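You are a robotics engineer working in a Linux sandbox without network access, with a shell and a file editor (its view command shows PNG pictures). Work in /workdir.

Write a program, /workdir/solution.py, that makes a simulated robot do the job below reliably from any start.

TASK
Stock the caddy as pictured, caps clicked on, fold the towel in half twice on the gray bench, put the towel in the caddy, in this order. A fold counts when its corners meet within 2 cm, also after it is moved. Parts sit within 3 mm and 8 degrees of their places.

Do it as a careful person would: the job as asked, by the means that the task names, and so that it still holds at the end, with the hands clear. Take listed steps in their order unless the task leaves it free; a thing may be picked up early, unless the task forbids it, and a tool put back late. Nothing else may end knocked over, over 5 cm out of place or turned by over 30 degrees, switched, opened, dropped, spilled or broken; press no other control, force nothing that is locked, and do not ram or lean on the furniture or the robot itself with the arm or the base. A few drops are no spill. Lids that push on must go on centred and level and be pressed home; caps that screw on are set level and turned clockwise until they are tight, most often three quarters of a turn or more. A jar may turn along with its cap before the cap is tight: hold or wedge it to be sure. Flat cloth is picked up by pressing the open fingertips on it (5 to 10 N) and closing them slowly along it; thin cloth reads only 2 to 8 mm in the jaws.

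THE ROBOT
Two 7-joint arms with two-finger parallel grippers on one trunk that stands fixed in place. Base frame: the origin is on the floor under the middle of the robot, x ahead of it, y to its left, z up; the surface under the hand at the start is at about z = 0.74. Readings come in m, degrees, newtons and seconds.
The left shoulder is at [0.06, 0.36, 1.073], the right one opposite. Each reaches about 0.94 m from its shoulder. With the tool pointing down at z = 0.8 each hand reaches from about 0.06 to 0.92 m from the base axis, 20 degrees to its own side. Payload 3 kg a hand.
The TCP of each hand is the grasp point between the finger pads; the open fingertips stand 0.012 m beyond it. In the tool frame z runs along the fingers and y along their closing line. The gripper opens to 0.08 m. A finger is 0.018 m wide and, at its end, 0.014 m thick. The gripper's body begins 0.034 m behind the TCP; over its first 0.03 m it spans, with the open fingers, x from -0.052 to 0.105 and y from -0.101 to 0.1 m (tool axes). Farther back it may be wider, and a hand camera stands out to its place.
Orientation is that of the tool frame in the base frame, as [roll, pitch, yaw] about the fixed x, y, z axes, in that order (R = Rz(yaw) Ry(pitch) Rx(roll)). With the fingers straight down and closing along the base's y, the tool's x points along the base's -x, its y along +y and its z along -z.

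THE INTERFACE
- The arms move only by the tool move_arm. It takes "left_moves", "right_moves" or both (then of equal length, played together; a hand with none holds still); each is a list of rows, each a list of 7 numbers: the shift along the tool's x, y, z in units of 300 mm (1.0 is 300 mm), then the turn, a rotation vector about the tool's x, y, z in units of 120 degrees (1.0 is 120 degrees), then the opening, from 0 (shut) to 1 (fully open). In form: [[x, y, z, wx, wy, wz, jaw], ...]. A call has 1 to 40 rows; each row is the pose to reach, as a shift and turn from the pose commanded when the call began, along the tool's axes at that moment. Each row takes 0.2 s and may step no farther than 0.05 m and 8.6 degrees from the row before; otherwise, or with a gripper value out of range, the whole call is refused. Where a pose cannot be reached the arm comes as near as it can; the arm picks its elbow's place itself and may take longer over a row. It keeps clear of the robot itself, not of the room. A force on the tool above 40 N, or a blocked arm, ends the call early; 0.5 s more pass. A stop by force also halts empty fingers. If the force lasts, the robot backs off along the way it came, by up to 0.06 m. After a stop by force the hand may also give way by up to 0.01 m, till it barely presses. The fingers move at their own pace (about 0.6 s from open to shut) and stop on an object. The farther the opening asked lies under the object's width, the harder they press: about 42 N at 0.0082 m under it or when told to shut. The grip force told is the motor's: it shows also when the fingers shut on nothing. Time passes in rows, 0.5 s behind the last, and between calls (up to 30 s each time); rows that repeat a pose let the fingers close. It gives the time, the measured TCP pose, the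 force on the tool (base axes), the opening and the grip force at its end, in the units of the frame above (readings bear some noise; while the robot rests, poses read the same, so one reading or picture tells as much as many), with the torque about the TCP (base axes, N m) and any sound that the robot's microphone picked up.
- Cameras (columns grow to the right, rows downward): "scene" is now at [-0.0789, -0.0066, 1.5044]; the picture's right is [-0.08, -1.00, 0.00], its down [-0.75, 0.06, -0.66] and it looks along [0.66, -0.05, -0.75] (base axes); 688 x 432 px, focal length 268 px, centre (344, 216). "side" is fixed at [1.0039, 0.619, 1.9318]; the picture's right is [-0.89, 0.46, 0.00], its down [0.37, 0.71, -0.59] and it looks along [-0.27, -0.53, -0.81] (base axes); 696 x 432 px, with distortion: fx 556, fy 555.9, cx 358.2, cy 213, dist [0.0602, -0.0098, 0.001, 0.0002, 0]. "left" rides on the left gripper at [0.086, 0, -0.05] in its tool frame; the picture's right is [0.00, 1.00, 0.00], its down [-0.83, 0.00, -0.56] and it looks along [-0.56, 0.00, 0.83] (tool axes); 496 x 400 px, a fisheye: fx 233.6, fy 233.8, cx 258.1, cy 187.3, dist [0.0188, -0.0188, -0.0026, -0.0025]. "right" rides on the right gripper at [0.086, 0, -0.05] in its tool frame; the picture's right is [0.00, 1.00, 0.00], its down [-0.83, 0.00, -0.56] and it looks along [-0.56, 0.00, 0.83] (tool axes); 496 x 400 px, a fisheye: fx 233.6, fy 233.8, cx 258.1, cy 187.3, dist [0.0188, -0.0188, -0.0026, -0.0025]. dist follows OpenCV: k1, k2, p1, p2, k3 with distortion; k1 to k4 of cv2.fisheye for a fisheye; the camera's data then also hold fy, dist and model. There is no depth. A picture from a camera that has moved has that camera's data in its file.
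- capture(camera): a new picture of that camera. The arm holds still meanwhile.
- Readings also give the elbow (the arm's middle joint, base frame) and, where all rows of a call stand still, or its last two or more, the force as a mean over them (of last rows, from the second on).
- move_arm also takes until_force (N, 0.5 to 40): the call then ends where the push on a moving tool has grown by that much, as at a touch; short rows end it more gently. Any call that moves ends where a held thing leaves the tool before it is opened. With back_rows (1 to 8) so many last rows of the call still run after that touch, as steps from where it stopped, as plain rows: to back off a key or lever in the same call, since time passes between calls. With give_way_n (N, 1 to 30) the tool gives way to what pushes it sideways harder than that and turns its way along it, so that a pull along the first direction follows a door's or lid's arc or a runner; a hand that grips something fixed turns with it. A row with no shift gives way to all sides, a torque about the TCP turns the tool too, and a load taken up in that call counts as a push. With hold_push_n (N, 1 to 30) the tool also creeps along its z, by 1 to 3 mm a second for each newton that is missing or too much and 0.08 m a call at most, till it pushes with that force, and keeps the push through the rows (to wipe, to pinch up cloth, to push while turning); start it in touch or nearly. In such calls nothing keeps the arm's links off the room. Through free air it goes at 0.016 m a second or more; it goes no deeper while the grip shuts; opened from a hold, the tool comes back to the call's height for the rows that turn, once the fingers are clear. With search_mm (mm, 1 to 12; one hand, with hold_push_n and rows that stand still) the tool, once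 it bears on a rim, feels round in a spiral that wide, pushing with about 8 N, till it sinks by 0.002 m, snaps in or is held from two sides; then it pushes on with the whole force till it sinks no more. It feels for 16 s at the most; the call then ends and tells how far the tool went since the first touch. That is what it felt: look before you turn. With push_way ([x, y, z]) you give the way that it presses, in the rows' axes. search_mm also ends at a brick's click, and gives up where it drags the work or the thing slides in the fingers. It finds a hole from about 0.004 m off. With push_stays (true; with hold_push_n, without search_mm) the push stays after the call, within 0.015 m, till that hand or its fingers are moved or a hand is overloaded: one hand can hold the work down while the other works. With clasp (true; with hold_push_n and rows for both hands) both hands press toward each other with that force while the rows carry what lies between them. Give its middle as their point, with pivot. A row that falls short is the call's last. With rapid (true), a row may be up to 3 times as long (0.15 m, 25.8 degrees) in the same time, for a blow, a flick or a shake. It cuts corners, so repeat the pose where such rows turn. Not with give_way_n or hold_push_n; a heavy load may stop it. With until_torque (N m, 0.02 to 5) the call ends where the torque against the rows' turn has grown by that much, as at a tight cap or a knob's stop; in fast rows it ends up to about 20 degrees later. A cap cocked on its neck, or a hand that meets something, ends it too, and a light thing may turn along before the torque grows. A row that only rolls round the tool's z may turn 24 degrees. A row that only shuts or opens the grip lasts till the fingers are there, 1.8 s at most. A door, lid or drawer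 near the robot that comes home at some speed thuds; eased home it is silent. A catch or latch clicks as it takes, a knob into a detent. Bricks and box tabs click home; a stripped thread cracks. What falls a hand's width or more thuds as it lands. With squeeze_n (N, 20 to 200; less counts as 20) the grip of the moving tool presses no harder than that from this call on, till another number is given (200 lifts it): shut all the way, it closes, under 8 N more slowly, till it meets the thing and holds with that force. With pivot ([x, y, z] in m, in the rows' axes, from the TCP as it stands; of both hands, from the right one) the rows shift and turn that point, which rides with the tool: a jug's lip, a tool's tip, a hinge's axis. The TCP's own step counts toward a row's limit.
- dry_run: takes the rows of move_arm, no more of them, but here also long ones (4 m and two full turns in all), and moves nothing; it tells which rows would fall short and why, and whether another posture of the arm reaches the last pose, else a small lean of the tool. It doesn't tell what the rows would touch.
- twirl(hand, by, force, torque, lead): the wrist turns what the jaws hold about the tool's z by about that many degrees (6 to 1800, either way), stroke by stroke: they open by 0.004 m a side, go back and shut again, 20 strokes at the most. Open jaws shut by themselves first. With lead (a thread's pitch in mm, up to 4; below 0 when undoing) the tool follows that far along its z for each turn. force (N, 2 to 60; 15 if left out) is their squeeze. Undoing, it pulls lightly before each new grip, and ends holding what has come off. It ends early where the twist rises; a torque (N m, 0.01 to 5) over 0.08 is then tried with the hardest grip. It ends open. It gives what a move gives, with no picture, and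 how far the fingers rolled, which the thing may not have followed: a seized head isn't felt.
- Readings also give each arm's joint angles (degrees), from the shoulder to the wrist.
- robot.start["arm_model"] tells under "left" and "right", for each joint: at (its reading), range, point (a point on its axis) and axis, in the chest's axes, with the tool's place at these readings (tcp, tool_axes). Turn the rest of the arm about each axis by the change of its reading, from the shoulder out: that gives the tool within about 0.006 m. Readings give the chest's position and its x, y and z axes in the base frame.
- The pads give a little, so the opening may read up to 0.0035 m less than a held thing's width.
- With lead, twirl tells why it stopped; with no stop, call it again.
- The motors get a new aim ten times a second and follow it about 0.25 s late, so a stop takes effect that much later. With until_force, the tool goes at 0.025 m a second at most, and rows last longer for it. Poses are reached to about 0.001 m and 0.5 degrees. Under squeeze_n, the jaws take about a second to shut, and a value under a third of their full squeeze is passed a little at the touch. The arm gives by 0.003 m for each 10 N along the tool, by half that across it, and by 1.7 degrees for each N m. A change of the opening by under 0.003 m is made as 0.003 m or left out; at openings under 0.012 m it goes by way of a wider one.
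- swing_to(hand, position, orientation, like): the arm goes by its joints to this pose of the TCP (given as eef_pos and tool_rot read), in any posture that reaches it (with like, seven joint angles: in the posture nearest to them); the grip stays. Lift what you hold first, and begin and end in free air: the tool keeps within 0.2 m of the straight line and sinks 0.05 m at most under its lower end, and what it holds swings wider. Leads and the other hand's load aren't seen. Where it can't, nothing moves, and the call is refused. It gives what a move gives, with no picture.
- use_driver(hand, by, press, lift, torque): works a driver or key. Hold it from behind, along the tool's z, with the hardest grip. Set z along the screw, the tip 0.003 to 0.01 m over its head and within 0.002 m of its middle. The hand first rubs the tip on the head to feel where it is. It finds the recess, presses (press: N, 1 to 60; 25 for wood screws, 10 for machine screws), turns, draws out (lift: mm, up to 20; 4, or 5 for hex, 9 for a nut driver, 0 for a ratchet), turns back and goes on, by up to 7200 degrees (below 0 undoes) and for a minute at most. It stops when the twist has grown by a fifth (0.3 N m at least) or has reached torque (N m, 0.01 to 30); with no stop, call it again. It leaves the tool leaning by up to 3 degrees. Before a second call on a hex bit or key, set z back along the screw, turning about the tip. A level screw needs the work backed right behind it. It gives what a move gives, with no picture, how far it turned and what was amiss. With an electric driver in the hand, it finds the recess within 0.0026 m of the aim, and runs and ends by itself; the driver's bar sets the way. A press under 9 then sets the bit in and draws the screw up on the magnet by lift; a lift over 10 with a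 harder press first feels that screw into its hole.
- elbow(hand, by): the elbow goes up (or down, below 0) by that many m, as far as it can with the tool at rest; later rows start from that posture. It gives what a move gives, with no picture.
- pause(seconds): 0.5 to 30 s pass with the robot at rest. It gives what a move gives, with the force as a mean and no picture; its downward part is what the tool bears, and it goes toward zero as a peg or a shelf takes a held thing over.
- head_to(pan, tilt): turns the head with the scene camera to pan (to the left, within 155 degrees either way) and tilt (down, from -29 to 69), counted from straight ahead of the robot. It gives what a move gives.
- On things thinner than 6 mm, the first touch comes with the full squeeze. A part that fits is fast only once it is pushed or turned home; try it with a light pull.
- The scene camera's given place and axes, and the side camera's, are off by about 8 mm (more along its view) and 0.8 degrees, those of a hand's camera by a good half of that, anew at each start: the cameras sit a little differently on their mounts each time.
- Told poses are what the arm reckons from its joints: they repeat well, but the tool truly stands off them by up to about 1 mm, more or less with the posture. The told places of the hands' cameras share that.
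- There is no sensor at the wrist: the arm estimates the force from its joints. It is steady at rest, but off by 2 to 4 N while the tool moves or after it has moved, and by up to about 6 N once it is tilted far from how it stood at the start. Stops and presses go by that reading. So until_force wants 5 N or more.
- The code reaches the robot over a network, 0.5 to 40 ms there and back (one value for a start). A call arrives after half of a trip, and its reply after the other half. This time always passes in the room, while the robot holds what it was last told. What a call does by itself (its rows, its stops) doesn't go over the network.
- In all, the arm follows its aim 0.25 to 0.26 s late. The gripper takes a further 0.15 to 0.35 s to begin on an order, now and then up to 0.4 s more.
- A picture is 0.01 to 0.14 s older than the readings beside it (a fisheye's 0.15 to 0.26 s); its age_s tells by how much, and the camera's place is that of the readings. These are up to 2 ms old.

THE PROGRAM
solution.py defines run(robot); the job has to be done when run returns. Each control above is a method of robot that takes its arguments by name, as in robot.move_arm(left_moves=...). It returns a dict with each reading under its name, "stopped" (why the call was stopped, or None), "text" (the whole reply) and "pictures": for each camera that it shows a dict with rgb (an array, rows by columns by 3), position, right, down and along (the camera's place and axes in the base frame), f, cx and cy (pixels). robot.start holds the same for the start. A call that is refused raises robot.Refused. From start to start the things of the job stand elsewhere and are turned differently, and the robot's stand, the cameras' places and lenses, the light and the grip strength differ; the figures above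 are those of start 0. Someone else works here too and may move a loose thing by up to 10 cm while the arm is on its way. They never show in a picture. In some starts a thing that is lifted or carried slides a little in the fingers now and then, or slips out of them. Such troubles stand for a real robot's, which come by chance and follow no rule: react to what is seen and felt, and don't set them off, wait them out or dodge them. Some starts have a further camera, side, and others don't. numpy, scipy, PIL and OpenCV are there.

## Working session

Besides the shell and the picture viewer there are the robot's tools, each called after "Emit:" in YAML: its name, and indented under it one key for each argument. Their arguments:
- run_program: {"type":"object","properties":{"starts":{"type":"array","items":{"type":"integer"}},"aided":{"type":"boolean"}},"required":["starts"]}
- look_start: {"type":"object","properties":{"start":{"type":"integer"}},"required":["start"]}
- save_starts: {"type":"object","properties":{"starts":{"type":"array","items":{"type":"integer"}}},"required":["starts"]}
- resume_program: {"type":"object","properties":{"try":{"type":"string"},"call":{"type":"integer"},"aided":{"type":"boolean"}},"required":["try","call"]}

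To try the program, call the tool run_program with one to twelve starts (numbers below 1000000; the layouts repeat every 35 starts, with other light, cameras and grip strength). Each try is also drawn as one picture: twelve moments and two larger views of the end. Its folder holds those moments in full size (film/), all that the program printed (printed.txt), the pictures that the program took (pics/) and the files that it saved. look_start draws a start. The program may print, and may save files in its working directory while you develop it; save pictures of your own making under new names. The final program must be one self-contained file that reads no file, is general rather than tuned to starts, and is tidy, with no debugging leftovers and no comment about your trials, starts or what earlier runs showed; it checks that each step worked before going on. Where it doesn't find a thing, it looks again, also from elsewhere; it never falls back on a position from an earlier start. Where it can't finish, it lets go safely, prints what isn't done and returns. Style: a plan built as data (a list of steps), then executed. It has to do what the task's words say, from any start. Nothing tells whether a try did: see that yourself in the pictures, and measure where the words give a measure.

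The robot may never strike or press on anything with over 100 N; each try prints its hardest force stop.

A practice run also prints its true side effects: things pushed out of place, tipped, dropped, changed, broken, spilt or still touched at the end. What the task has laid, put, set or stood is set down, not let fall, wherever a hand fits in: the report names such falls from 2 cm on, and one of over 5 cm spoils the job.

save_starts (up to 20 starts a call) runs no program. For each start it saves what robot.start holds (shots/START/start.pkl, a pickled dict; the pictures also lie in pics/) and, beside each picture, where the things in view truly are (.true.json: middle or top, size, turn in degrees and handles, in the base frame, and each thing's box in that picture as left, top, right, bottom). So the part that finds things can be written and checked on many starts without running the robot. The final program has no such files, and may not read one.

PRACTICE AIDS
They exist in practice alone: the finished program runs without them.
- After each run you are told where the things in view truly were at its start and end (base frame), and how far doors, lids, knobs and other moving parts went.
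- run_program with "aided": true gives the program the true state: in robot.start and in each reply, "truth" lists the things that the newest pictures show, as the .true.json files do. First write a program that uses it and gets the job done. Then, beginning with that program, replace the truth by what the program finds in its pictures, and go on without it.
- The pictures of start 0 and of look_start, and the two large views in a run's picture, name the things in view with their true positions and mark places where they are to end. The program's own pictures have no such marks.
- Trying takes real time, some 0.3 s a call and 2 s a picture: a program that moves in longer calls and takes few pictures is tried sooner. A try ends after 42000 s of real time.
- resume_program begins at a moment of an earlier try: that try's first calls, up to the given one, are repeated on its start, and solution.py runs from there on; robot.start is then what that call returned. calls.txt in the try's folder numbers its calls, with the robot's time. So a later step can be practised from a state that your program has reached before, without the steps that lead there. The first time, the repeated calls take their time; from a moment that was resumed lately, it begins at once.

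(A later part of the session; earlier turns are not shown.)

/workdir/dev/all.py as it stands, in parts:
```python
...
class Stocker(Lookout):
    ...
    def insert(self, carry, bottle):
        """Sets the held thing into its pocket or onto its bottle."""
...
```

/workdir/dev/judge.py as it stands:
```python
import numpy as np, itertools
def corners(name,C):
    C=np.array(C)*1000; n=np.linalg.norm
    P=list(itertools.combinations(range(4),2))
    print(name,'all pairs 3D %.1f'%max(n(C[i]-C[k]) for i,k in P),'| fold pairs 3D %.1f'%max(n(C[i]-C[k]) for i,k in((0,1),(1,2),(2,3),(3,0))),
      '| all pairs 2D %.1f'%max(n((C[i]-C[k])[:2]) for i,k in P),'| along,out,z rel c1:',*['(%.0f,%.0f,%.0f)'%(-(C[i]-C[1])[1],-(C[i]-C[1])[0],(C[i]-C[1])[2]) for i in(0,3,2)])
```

Emit:
run_program:
  starts: [1236,1238,1239,1240,1241,1242,1243,1244,1245,1246,1282,1268]

```text
start 1236: the program ran to its end; ended at 616 s after 344 calls; force stops 0; side effects: none; picture: runs/097_start1236/film.png
truly, at the start (base frame, m): polish bottle middle [0.669, 0.039, 0.759], turned 180.0 degrees; cleaner bottle middle [0.639, 0.35, 0.758], turned 179.0 degrees; red buffing block middle [0.558, 0.27, 0.782], turned 86.0 degrees; blue buffing block middle [0.51, 0.202, 0.782], turned -157.0 degrees; black bottle cap middle [0.665, 0.165, 0.76], turned -170.0 degrees; black bottle cap middle [0.502, 0.125, 0.76], turned 39.0 degrees; towel middle [0.617, -0.12, 0.741], its own corners [[0.443, 0.059, 0.741], [0.442, -0.283, 0.741], [0.783, -0.293, 0.741], [0.784, 0.051, 0.741]], 100% lying open; gray bench top [0.797, -0.12, 0.74], turned 90.0 degrees; caddy top [0.631, -0.45, 0.746], turned -90.0 degrees; care goods board middle [0.577, 0.2, 0.746], turned -90.0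 degrees; caddy middle [0.602, -0.45, 0.752], turned -90.0 degrees
truly, at the end (base frame, m): polish bottle middle [0.479, -0.362, 0.789], turned -88.0 degrees; cleaner bottle middle [0.48, -0.42, 0.789], turned -89.0 degrees; red buffing block middle [0.479, -0.479, 0.776], turned 90.0 degrees; blue buffing block middle [0.48, -0.538, 0.776], turned -90.0 degrees; black bottle cap middle [0.479, -0.362, 0.83], turned -145.0 degrees; black bottle cap middle [0.48, -0.42, 0.83], turned -3.0 degrees; towel middle [0.631, -0.45, 0.751], its own corners [[0.55, -0.374, 0.759], [0.548, -0.374, 0.747], [0.551, -0.367, 0.748], [0.555, -0.364, 0.751]], 26% lying open; gray bench top [0.797, -0.12, 0.74], turned 90.0 degrees; caddy top [0.631, -0.45, 0.746], turned -90.0 degrees; caddy middle [0.602, -0.45, 0.752], turned -90.0 degrees
Done.

start 1238: the program ran to its end; ended at 664 s after 363 calls; force stops 0; side effects: none; picture: runs/097_start1238/film.png
truly, at the start (base frame, m): polish bottle middle [0.513, 0.22, 0.795], turned -97.0 degrees; cleaner bottle middle [0.474, 0.136, 0.795], turned 110.0 degrees; red buffing block middle [0.479, 0.306, 0.752], turned 144.0 degrees; blue buffing block middle [0.397, 0.137, 0.782], turned 156.0 degrees; black bottle cap middle [0.435, 0.202, 0.76], turned 160.0 degrees; black bottle cap middle [0.328, 0.145, 0.76], turned 169.0 degrees; towel middle [0.467, -0.121, 0.741], its own corners [[0.293, 0.059, 0.741], [0.292, -0.283, 0.741], [0.633, -0.293, 0.741], [0.634, 0.05, 0.741]], 100% lying open; gray bench top [0.647, -0.12, 0.74], turned 90.0 degrees; caddy top [0.481, -0.45, 0.746], turned -90.0 degrees; care goods board middle [0.428, 0.19, 0.746], turned -97.0 degrees; care kit leaflet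 middle [0.791, -0.201, 0.873], turned -93.0 degrees; caddy middle [0.452, -0.45, 0.752], turned -90.0 degrees; towel tub middle [0.619, 0.384, 0.77], turned -98.0 degrees
truly, at the end (base frame, m): polish bottle middle [0.33, -0.362, 0.789], turned -90.0 degrees; cleaner bottle middle [0.33, -0.42, 0.789], turned -90.0 degrees; red buffing block middle [0.33, -0.479, 0.776], turned -90.0 degrees; blue buffing block middle [0.33, -0.538, 0.776], turned 90.0 degrees; black bottle cap middle [0.33, -0.42, 0.83], turned 56.0 degrees; black bottle cap middle [0.33, -0.362, 0.83], turned 155.0 degrees; towel middle [0.481, -0.449, 0.751], its own corners [[0.405, -0.368, 0.759], [0.398, -0.367, 0.747], [0.401, -0.363, 0.748], [0.408, -0.365, 0.751]], 27% lying open; gray bench top [0.647, -0.12, 0.74], turned 90.0 degrees; caddy top [0.481, -0.45, 0.746], turned -90.0 degrees; caddy middle [0.452, -0.45, 0.752], turned -90.0 degrees; towel tub middle [0.619, 0.384, 0.77], turned -98.0 degrees; care kit leaflet middle [0.791, -0.201, 0.873], turned -93.0 degrees; care goods board middle [0.428, 0.19, 0.746], turned -97.0 degrees
Done.

start 1239: the program ran to its end; ended at 770 s after 415 calls; force stops 0; side effects: none; picture: runs/097_start1239/film.png
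truly, at the start (base frame, m): polish bottle middle [0.532, 0.217, 0.795], turned 83.0 degrees; cleaner bottle middle [0.62, 0.242, 0.795], turned -33.0 degrees; red buffing block middle [0.512, 0.166, 0.782], turned -172.0 degrees; blue buffing block middle [0.541, 0.098, 0.782], turned -124.0 degrees; black bottle cap middle [0.384, 0.226, 0.753], turned -98.0 degrees; black bottle cap middle [0.402, 0.147, 0.76], turned 61.0 degrees; towel middle [0.567, -0.17, 0.741], its own corners [[0.393, 0.009, 0.741], [0.392, -0.333, 0.741], [0.733, -0.343, 0.741], [0.734, 0.001, 0.741]], 100% lying open; gray bench top [0.747, -0.17, 0.74], turned 90.0 degrees; caddy top [0.581, -0.5, 0.746], turned -90.0 degrees; caddy middle [0.552, -0.5, 0.752], turned -90.0 degrees; care goods board middle [0.52, 0.175, 0.746], turned -96.0 degrees
truly, at the end (base frame, m): polish bottle middle [0.43, -0.412, 0.789], turned -91.0 degrees; cleaner bottle middle [0.43, -0.47, 0.789], turned -90.0 degrees; red buffing block middle [0.43, -0.53, 0.776], turned -90.0 degrees; blue buffing block middle [0.43, -0.588, 0.776], turned -91.0 degrees; black bottle cap middle [0.43, -0.47, 0.83], turned -80.0 degrees; black bottle cap middle [0.43, -0.412, 0.83], turned 41.0 degrees; towel middle [0.582, -0.503, 0.751], its own corners [[0.497, -0.426, 0.76], [0.503, -0.431, 0.747], [0.505, -0.423, 0.747], [0.507, -0.418, 0.751]], 26% lying open; gray bench top [0.747, -0.17, 0.74], turned 90.0 degrees; caddy top [0.581, -0.5, 0.746], turned -90.0 degrees; caddy middle [0.552, -0.5, 0.752], turned -90.0 degrees; care kit leaflet middle [0.889, -0.224, 0.873], turned -96.0 degrees
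Done.

start 1240: the program ran to its end; ended at 740 s after 425 calls; force stops 0; side effects: none; picture: runs/097_start1240/film.png
truly, at the start (base frame, m): polish bottle middle [0.624, 0.138, 0.795], turned -124.0 degrees; cleaner bottle middle [0.495, 0.158, 0.795], turned 26.0 degrees; red buffing block middle [0.66, 0.25, 0.782], turned -178.0 degrees; blue buffing block middle [0.735, 0.159, 0.752], turned 38.0 degrees; black bottle cap middle [0.517, 0.272, 0.76], turned 113.0 degrees; black bottle cap middle [0.471, 0.221, 0.76], turned 92.0 degrees; towel middle [0.617, -0.121, 0.741], its own corners [[0.443, 0.059, 0.741], [0.442, -0.283, 0.741], [0.783, -0.293, 0.741], [0.784, 0.05, 0.741]], 100% lying open; gray bench top [0.797, -0.12, 0.74], turned 90.0 degrees; caddy top [0.631, -0.45, 0.746], turned -90.0 degrees; caddy middle [0.602, -0.45, 0.752], turned -90.0 degrees; care goods board middle [0.577, 0.219, 0.746], turned -94.0 degrees; towel tub middle [0.851, 0.394, 0.77], turned -95.0 degrees
truly, at the end (base frame, m): polish bottle middle [0.48, -0.363, 0.789], turned -89.0 degrees; cleaner bottle middle [0.48, -0.421, 0.789], turned -89.0 degrees; red buffing block middle [0.48, -0.481, 0.776], turned -90.0 degrees; blue buffing block middle [0.479, -0.538, 0.776], turned 90.0 degrees; black bottle cap middle [0.48, -0.363, 0.83], turned 58.0 degrees; black bottle cap middle [0.48, -0.421, 0.83], turned -33.0 degrees; towel middle [0.629, -0.449, 0.75], its own corners [[0.545, -0.375, 0.759], [0.551, -0.364, 0.747], [0.555, -0.361, 0.748], [0.555, -0.365, 0.75]], 28% lying open; gray bench top [0.797, -0.12, 0.74], turned 90.0 degrees; caddy top [0.631, -0.45, 0.746], turned -90.0 degrees; caddy middle [0.602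, -0.45, 0.752], turned -90.0 degrees
stock the blue block: the blue block is not in the grip
Done.

start 1241: the program ran to its end; ended at 808 s after 445 calls; force stops 0; side effects: none; picture: runs/097_start1241/film.png
truly, at the start (base frame, m): polish bottle middle [0.585, 0.128, 0.795], turned -67.0 degrees; cleaner bottle middle [0.532, 0.054, 0.795], turned -122.0 degrees; red buffing block middle [0.656, 0.045, 0.752], turned 85.0 degrees; blue buffing block middle [0.528, 0.12, 0.782], turned 103.0 degrees; black bottle cap middle [0.348, 0.007, 0.748], turned -6.0 degrees; black bottle cap middle [0.368, 0.195, 0.753], turned 5.0 degrees; towel middle [0.517, -0.22, 0.741], its own corners [[0.343, -0.041, 0.741], [0.342, -0.383, 0.741], [0.683, -0.393, 0.741], [0.684, -0.049, 0.741]], 100% lying open; gray bench top [0.697, -0.22, 0.74], turned 90.0 degrees; caddy top [0.531, -0.55, 0.746], turned -90.0 degrees; care goods board middle [0.478, 0.096, 0.746], turned -88.0 degrees; caddy middle [0.502, -0.55, 0.752], turned -90.0 degrees; towel tub middle [0.585, 0.296, 0.77], turned -91.0 degrees
truly, at the end (base frame, m): polish bottle middle [0.379, -0.463, 0.789], turned -89.0 degrees; cleaner bottle middle [0.38, -0.52, 0.789], turned -89.0 degrees; red buffing block middle [0.38, -0.58, 0.776], turned -90.0 degrees; blue buffing block middle [0.38, -0.637, 0.776], turned 90.0 degrees; black bottle cap middle [0.38, -0.52, 0.83], turned -22.0 degrees; black bottle cap middle [0.379, -0.463, 0.83], turned 32.0 degrees; towel middle [0.53, -0.551, 0.751], its own corners [[0.448, -0.479, 0.76], [0.45, -0.474, 0.747], [0.452, -0.467, 0.748], [0.449, -0.465, 0.75]], 27% lying open; gray bench top [0.697, -0.22, 0.74], turned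 90.0 degrees; caddy top [0.531, -0.55, 0.746], turned -90.0 degrees; caddy middle [0.502, -0.55, 0.752], turned -90.0 degrees; towel tub middle [0.585, 0.296, 0.77], turned -91.0 degrees; care kit leaflet middle [0.849, -0.322, 0.873], turned -100.0 degrees
cap the polish bottle: the first cap is not in the grip
Done.

start 1242: the program ran to its end; ended at 749 s after 423 calls; force stops 0; side effects: none; picture: runs/097_start1242/film.png
truly, at the start (base frame, m): polish bottle middle [0.59, 0.251, 0.795], turned 155.0 degrees; cleaner bottle middle [0.58, 0.124, 0.795], turned 169.0 degrees; red buffing block middle [0.431, 0.175, 0.782], turned -173.0 degrees; blue buffing block middle [0.512, 0.173, 0.782], turned -78.0 degrees; black bottle cap middle [0.389, 0.261, 0.76], turned 54.0 degrees; black bottle cap middle [0.39, 0.1, 0.753], turned -4.0 degrees; towel middle [0.517, -0.12, 0.741], its own corners [[0.343, 0.059, 0.741], [0.342, -0.283, 0.741], [0.683, -0.293, 0.741], [0.684, 0.051, 0.741]], 100% lying open; gray bench top [0.697, -0.12, 0.74], turned 90.0 degrees; caddy top [0.531, -0.45, 0.746], turned -90.0 degrees; care goods board middle [0.477, 0.2, 0.746], turned -90.0 degrees; caddy middle [0.502, -0.45, 0.752], turned -90.0 degrees; towel tub middle [0.646, 0.414, 0.77], turned -90.0 degrees; care kit leaflet middle [0.879, -0.061, 0.873], turned -81.0 degrees
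truly, at the end (base frame, m): polish bottle middle [0.379, -0.363, 0.789], turned -91.0 degrees; cleaner bottle middle [0.379, -0.421, 0.789], turned -88.0 degrees; red buffing block middle [0.38, -0.481, 0.776], turned 90.0 degrees; blue buffing block middle [0.38, -0.539, 0.776], turned 90.0 degrees; black bottle cap middle [0.379, -0.363, 0.83], turned -34.0 degrees; black bottle cap middle [0.379, -0.421, 0.83], turned 72.0 degrees; towel middle [0.53, -0.451, 0.751], its own corners [[0.451, -0.376, 0.762], [0.449, -0.372, 0.747], [0.451, -0.366, 0.748], [0.457, -0.369, 0.751]], 27% lying open; gray bench top [0.697, -0.12, 0.74], turned 90.0 degrees; caddy top [0.531, -0.45, 0.746], turned -90.0 degrees; caddy middle [0.502, -0.45, 0.752], turned -90.0 degrees; towel tub middle [0.646, 0.414, 0.77], turned -90.0 degrees; care goods board middle [0.477, 0.2, 0.746], turned -90.0 degrees
stock the blue block: the blue block is not in the grip
Done.

start 1243: the program ran to its end; ended at 812 s after 441 calls; force stops 0; side effects: none; picture: runs/097_start1243/film.png
truly, at the start (base frame, m): polish bottle middle [0.623, 0.256, 0.758], turned -90.0 degrees; cleaner bottle middle [0.372, 0.037, 0.759], turned -179.0 degrees; red buffing block middle [0.459, 0.216, 0.782], turned 16.0 degrees; blue buffing block middle [0.432, 0.277, 0.782], turned 131.0 degrees; black bottle cap middle [0.291, 0.211, 0.753], turned 88.0 degrees; black bottle cap middle [0.505, 0.168, 0.76], turned 138.0 degrees; towel middle [0.467, -0.121, 0.741], its own corners [[0.293, 0.059, 0.741], [0.292, -0.283, 0.741], [0.633, -0.293, 0.741], [0.634, 0.05, 0.741]], 100% lying open; gray bench top [0.647, -0.12, 0.74], turned 90.0 degrees; caddy top [0.481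, -0.45, 0.746], turned -90.0 degrees; caddy middle [0.452, -0.45, 0.752], turned -90.0 degrees; care kit leaflet middle [0.834, -0.195, 0.873], turned -97.0 degrees; care goods board middle [0.427, 0.2, 0.746], turned -90.0 degrees; towel tub middle [0.653, 0.407, 0.77], turned -87.0 degrees
truly, at the end (base frame, m): polish bottle middle [0.33, -0.361, 0.789], turned -90.0 degrees; cleaner bottle middle [0.33, -0.419, 0.789], turned -91.0 degrees; red buffing block middle [0.33, -0.48, 0.776], turned -91.0 degrees; blue buffing block middle [0.33, -0.537, 0.776], turned 90.0 degrees; black bottle cap middle [0.33, -0.419, 0.83], turned -100.0 degrees; black bottle cap middle [0.33, -0.361, 0.83], turned -10.0 degrees; towel middle [0.482, -0.453, 0.751], its own corners [[0.398, -0.384, 0.76], [0.403, -0.378, 0.747], [0.402, -0.369, 0.748], [0.401, -0.368, 0.756]], 27% lying open; gray bench top [0.647, -0.12, 0.74], turned 90.0 degrees; caddy top [0.481, -0.45, 0.746], turned -90.0 degrees; caddy middle [0.452, -0.45, 0.752], turned -90.0 degrees; towel tub middle [0.653, 0.407, 0.77], turned -87.0 degrees; care goods board middle [0.427, 0.2, 0.746], turned -90.0 degrees
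Done.

start 1244: the program ran to its end; ended at 683 s after 376 calls; force stops 0; side effects: none; picture: runs/097_start1244/film.png
truly, at the start (base frame, m): polish bottle middle [0.458, 0.134, 0.795], turned 104.0 degrees; cleaner bottle middle [0.646, 0.091, 0.795], turned 28.0 degrees; red buffing block middle [0.539, 0.216, 0.752], turned -174.0 degrees; blue buffing block middle [0.566, 0.066, 0.782], turned -96.0 degrees; black bottle cap middle [0.412, 0.087, 0.76], turned 22.0 degrees; black bottle cap middle [0.451, 0.054, 0.76], turned 113.0 degrees; towel middle [0.567, -0.22, 0.741], its own corners [[0.393, -0.041, 0.741], [0.392, -0.383, 0.741], [0.733, -0.393, 0.741], [0.734, -0.049, 0.741]], 100% lying open; gray bench top [0.747, -0.22, 0.74], turned 90.0 degrees; caddy top [0.581, -0.55, 0.746], turned -90.0 degrees; care goods board middle [0.525, 0.078, 0.746], turned -71.0 degrees; towel tub middle [0.746, 0.298, 0.77], turned -98.0 degrees; caddy middle [0.552, -0.55, 0.752], turned -90.0 degrees; care kit leaflet middle [0.924, -0.201, 0.873], turned -82.0 degrees
truly, at the end (base frame, m): polish bottle middle [0.43, -0.461, 0.789], turned -90.0 degrees; cleaner bottle middle [0.43, -0.519, 0.789], turned -90.0 degrees; red buffing block middle [0.43, -0.579, 0.776], turned -90.0 degrees; blue buffing block middle [0.43, -0.638, 0.776], turned -90.0 degrees; black bottle cap middle [0.43, -0.519, 0.83], turned 50.0 degrees; black bottle cap middle [0.43, -0.461, 0.83], turned 26.0 degrees; towel middle [0.58, -0.549, 0.751], its own corners [[0.501, -0.472, 0.757], [0.501, -0.467, 0.747], [0.502, -0.463, 0.748], [0.507, -0.465, 0.752]], 27% lying open; gray bench top [0.747, -0.22, 0.74], turned 90.0 degrees;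 caddy top [0.581, -0.55, 0.746], turned -90.0 degrees; caddy middle [0.552, -0.55, 0.752], turned -90.0 degrees
stock the red block: the red block is not in the grip
Done.

start 1245: the program ran to its end; ended at 683 s after 371 calls; force stops 0; side effects: none; picture: runs/097_start1245/film.png
truly, at the start (base frame, m): polish bottle middle [0.573, 0.31, 0.795], turned 170.0 degrees; cleaner bottle middle [0.566, 0.185, 0.795], turned -50.0 degrees; red buffing block middle [0.622, 0.287, 0.782], turned -108.0 degrees; blue buffing block middle [0.505, 0.193, 0.782], turned -127.0 degrees; black bottle cap middle [0.464, 0.264, 0.76], turned -95.0 degrees; black bottle cap middle [0.428, 0.18, 0.76], turned -155.0 degrees; towel middle [0.567, -0.071, 0.741], its own corners [[0.393, 0.109, 0.741], [0.392, -0.233, 0.741], [0.733, -0.243, 0.741], [0.734, 0.1, 0.741]], 100% lying open; gray bench top [0.747, -0.07, 0.74], turned 90.0 degrees; caddy top [0.581, -0.4, 0.746], turned -90.0 degrees; care goods board middle [0.523, 0.244, 0.746], turned -94.0 degrees; caddy middle [0.552, -0.4, 0.752], turned -90.0 degrees; towel tub middle [0.816, 0.407, 0.77], turned -100.0 degrees
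truly, at the end (base frame, m): polish bottle middle [0.429, -0.312, 0.789], turned -90.0 degrees; cleaner bottle middle [0.429, -0.371, 0.789], turned -88.0 degrees; red buffing block middle [0.429, -0.43, 0.776], turned -90.0 degrees; blue buffing block middle [0.429, -0.488, 0.776], turned -90.0 degrees; black bottle cap middle [0.429, -0.371, 0.83], turned -2.0 degrees; black bottle cap middle [0.429, -0.312, 0.83], turned -126.0 degrees; towel middle [0.579, -0.397, 0.75], its own corners [[0.501, -0.318, 0.76], [0.497, -0.314, 0.748], [0.502, -0.309, 0.748], [0.513, -0.312, 0.751]], 27% lying open; gray bench top [0.747, -0.07, 0.74], turned 90.0 degrees; caddy top [0.581, -0.4, 0.746], turned -90.0 degrees; caddy middle [0.552, -0.4, 0.752], turned -90.0 degrees; care goods board middle [0.523, 0.244, 0.746], turned -94.0 degrees
Done.

start 1246: the program ran to its end; ended at 702 s after 459 calls; force stops 0; side effects: none; picture: runs/097_start1246/film.png
truly, at the start (base frame, m): polish bottle middle [0.456, 0.285, 0.795], turned -171.0 degrees; cleaner bottle middle [0.526, 0.227, 0.795], turned -155.0 degrees; red buffing block middle [0.635, 0.286, 0.752], turned 112.0 degrees; blue buffing block middle [0.41, 0.26, 0.782], turned 111.0 degrees; black bottle cap middle [0.555, 0.343, 0.76], turned 122.0 degrees; black bottle cap middle [0.38, 0.314, 0.76], turned 120.0 degrees; towel middle [0.517, -0.071, 0.741], its own corners [[0.343, 0.109, 0.741], [0.342, -0.233, 0.741], [0.683, -0.243, 0.741], [0.684, 0.1, 0.741]], 100% lying open; gray bench top [0.697, -0.07, 0.74], turned 90.0 degrees; caddy top [0.531, -0.4, 0.746], turned -90.0 degrees; care goods board middle [0.472, 0.258, 0.746], turned -81.0 degrees; caddy middle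 [0.502, -0.4, 0.752], turned -90.0 degrees; care kit leaflet middle [0.855, -0.105, 0.873], turned -97.0 degrees; towel tub middle [0.767, 0.415, 0.77], turned -107.0 degrees
truly, at the end (base frame, m): polish bottle middle [0.379, -0.312, 0.789], turned -90.0 degrees; cleaner bottle middle [0.379, -0.37, 0.789], turned -90.0 degrees; red buffing block middle [0.378, -0.431, 0.776], turned -90.0 degrees; blue buffing block middle [0.379, -0.489, 0.776], turned 90.0 degrees; black bottle cap middle [0.379, -0.312, 0.83], turned -43.0 degrees; black bottle cap middle [0.379, -0.37, 0.83], turned 38.0 degrees; towel middle [0.517, -0.071, 0.741], its own corners [[0.344, 0.108, 0.741], [0.342, -0.234, 0.741], [0.683, -0.243, 0.741], [0.682, 0.101, 0.741]], 100% lying open; gray bench top [0.697, -0.07, 0.74], turned 90.0 degrees; caddy top [0.531, -0.4, 0.746], turned -90.0 degrees; caddy middle [0.502, -0.4, 0.752], turned -90.0 degrees; care goods board middle [0.472, 0.258, 0.746], turned -81.0 degrees
stock the red block: the red block is not in the grip
stock the red block: the red block is not in the grip
stock the blue block: the blue block is not in the grip
stock the blue block: the blue block is not in sight
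stock the blue block: the blue block is not in sight
stock the blue block: no grip is free on the blue block
Not done: stock the blue block, fold the towel in half, fold it in half again, find the caddy again, slide the towel next to the caddy, stroke it flat, line it up with the caddy, draw it into the caddy, lay it flat in the bay

start 1282: the program ran to its end; ended at 659 s after 387 calls; force stops 0; side effects: none; picture: runs/097_start1282/film.png
truly, at the start (base frame, m): polish bottle middle [0.315, 0.101, 0.795], turned 27.0 degrees; cleaner bottle middle [0.509, 0.025, 0.795], turned -60.0 degrees; red buffing block middle [0.319, -0.018, 0.782], turned -61.0 degrees; blue buffing block middle [0.407, -0.075, 0.753], turned 34.0 degrees; black bottle cap middle [0.431, -0.032, 0.748], turned -163.0 degrees; black bottle cap middle [0.453, 0.016, 0.76], turned -100.0 degrees; towel middle [0.467, -0.27, 0.741], its own corners [[0.295, -0.09, 0.741], [0.292, -0.433, 0.741], [0.633, -0.443, 0.741], [0.634, -0.099, 0.741]], 100% lying open; gray bench top [0.647, -0.27, 0.74], turned 90.0 degrees; caddy top [0.481, -0.6, 0.746], turned -90.0 degrees; caddy middle [0.452, -0.6, 0.752], turned -90.0 degrees; care goods board middle [0.393, 0.058, 0.746], turned -84.0 degrees
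truly, at the end (base frame, m): polish bottle middle [0.328, -0.513, 0.789], turned -91.0 degrees; cleaner bottle middle [0.329, -0.571, 0.789], turned -89.0 degrees; red buffing block middle [0.33, -0.631, 0.776], turned -90.0 degrees; blue buffing block middle [0.329, -0.688, 0.776], turned 90.0 degrees; black bottle cap middle [0.329, -0.571, 0.83], turned 76.0 degrees; black bottle cap middle [0.328, -0.513, 0.83], turned 131.0 degrees; towel middle [0.479, -0.602, 0.751], its own corners [[0.391, -0.532, 0.759], [0.399, -0.528, 0.747], [0.4, -0.519, 0.749], [0.397, -0.518, 0.751]], 27% lying open; gray bench top [0.647, -0.27, 0.74], turned 90.0 degrees; caddy top [0.481, -0.6, 0.746], turned -90.0 degrees; caddy middle [0.452, -0.6, 0.752], turned -90.0 degrees
fold it in half again: the hands fall short
Done.

start 1268: the program ran to its end; ended at 837 s after 450 calls; force stops 0; side effects: none; picture: runs/097_start1268/film.png
truly, at the start (base frame, m): polish bottle middle [0.58, 0.21, 0.758], turned 78.0 degrees; cleaner bottle middle [0.448, 0.198, 0.795], turned 134.0 degrees; red buffing block middle [0.399, 0.143, 0.782], turned -96.0 degrees; blue buffing block middle [0.599, 0.134, 0.76], turned 23.0 degrees; black bottle cap middle [0.308, 0.129, 0.76], turned 24.0 degrees; black bottle cap middle [0.353, 0.242, 0.748], turned -16.0 degrees; towel middle [0.467, -0.171, 0.741], its own corners [[0.293, 0.009, 0.741], [0.292, -0.333, 0.741], [0.633, -0.343, 0.741], [0.634, 0.0, 0.741]], 100% lying open; gray bench top [0.647, -0.17, 0.74], turned 90.0 degrees; caddy top [0.481, -0.5, 0.746], turned -90.0 degrees; care kit leaflet middle [0.81, -0.102, 0.873], turned -72.0 degrees; caddy middle [0.452, -0.5, 0.752], turned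 -90.0 degrees; towel tub middle [0.723, 0.292, 0.77], turned -99.0 degrees; care goods board middle [0.418, 0.155, 0.746], turned -82.0 degrees
truly, at the end (base frame, m): polish bottle middle [0.329, -0.413, 0.789], turned -88.0 degrees; cleaner bottle middle [0.329, -0.471, 0.789], turned -90.0 degrees; red buffing block middle [0.329, -0.53, 0.776], turned -90.0 degrees; blue buffing block middle [0.329, -0.589, 0.776], turned -90.0 degrees; black bottle cap middle [0.329, -0.413, 0.83], turned -108.0 degrees; black bottle cap middle [0.329, -0.471, 0.83], turned -137.0 degrees; towel middle [0.479, -0.503, 0.751], its own corners [[0.393, -0.434, 0.762], [0.398, -0.427, 0.747], [0.399, -0.421, 0.748], [0.399, -0.418, 0.75]], 27% lying open; gray bench top [0.647, -0.17, 0.74], turned 90.0 degrees; caddy top [0.481, -0.5, 0.746], turned -90.0 degrees; caddy middle [0.452, -0.5, 0.752], turned -90.0 degrees
stock the blue block: the blue block is not in the grip
fold it in half again: the hands fall short
Done.
```

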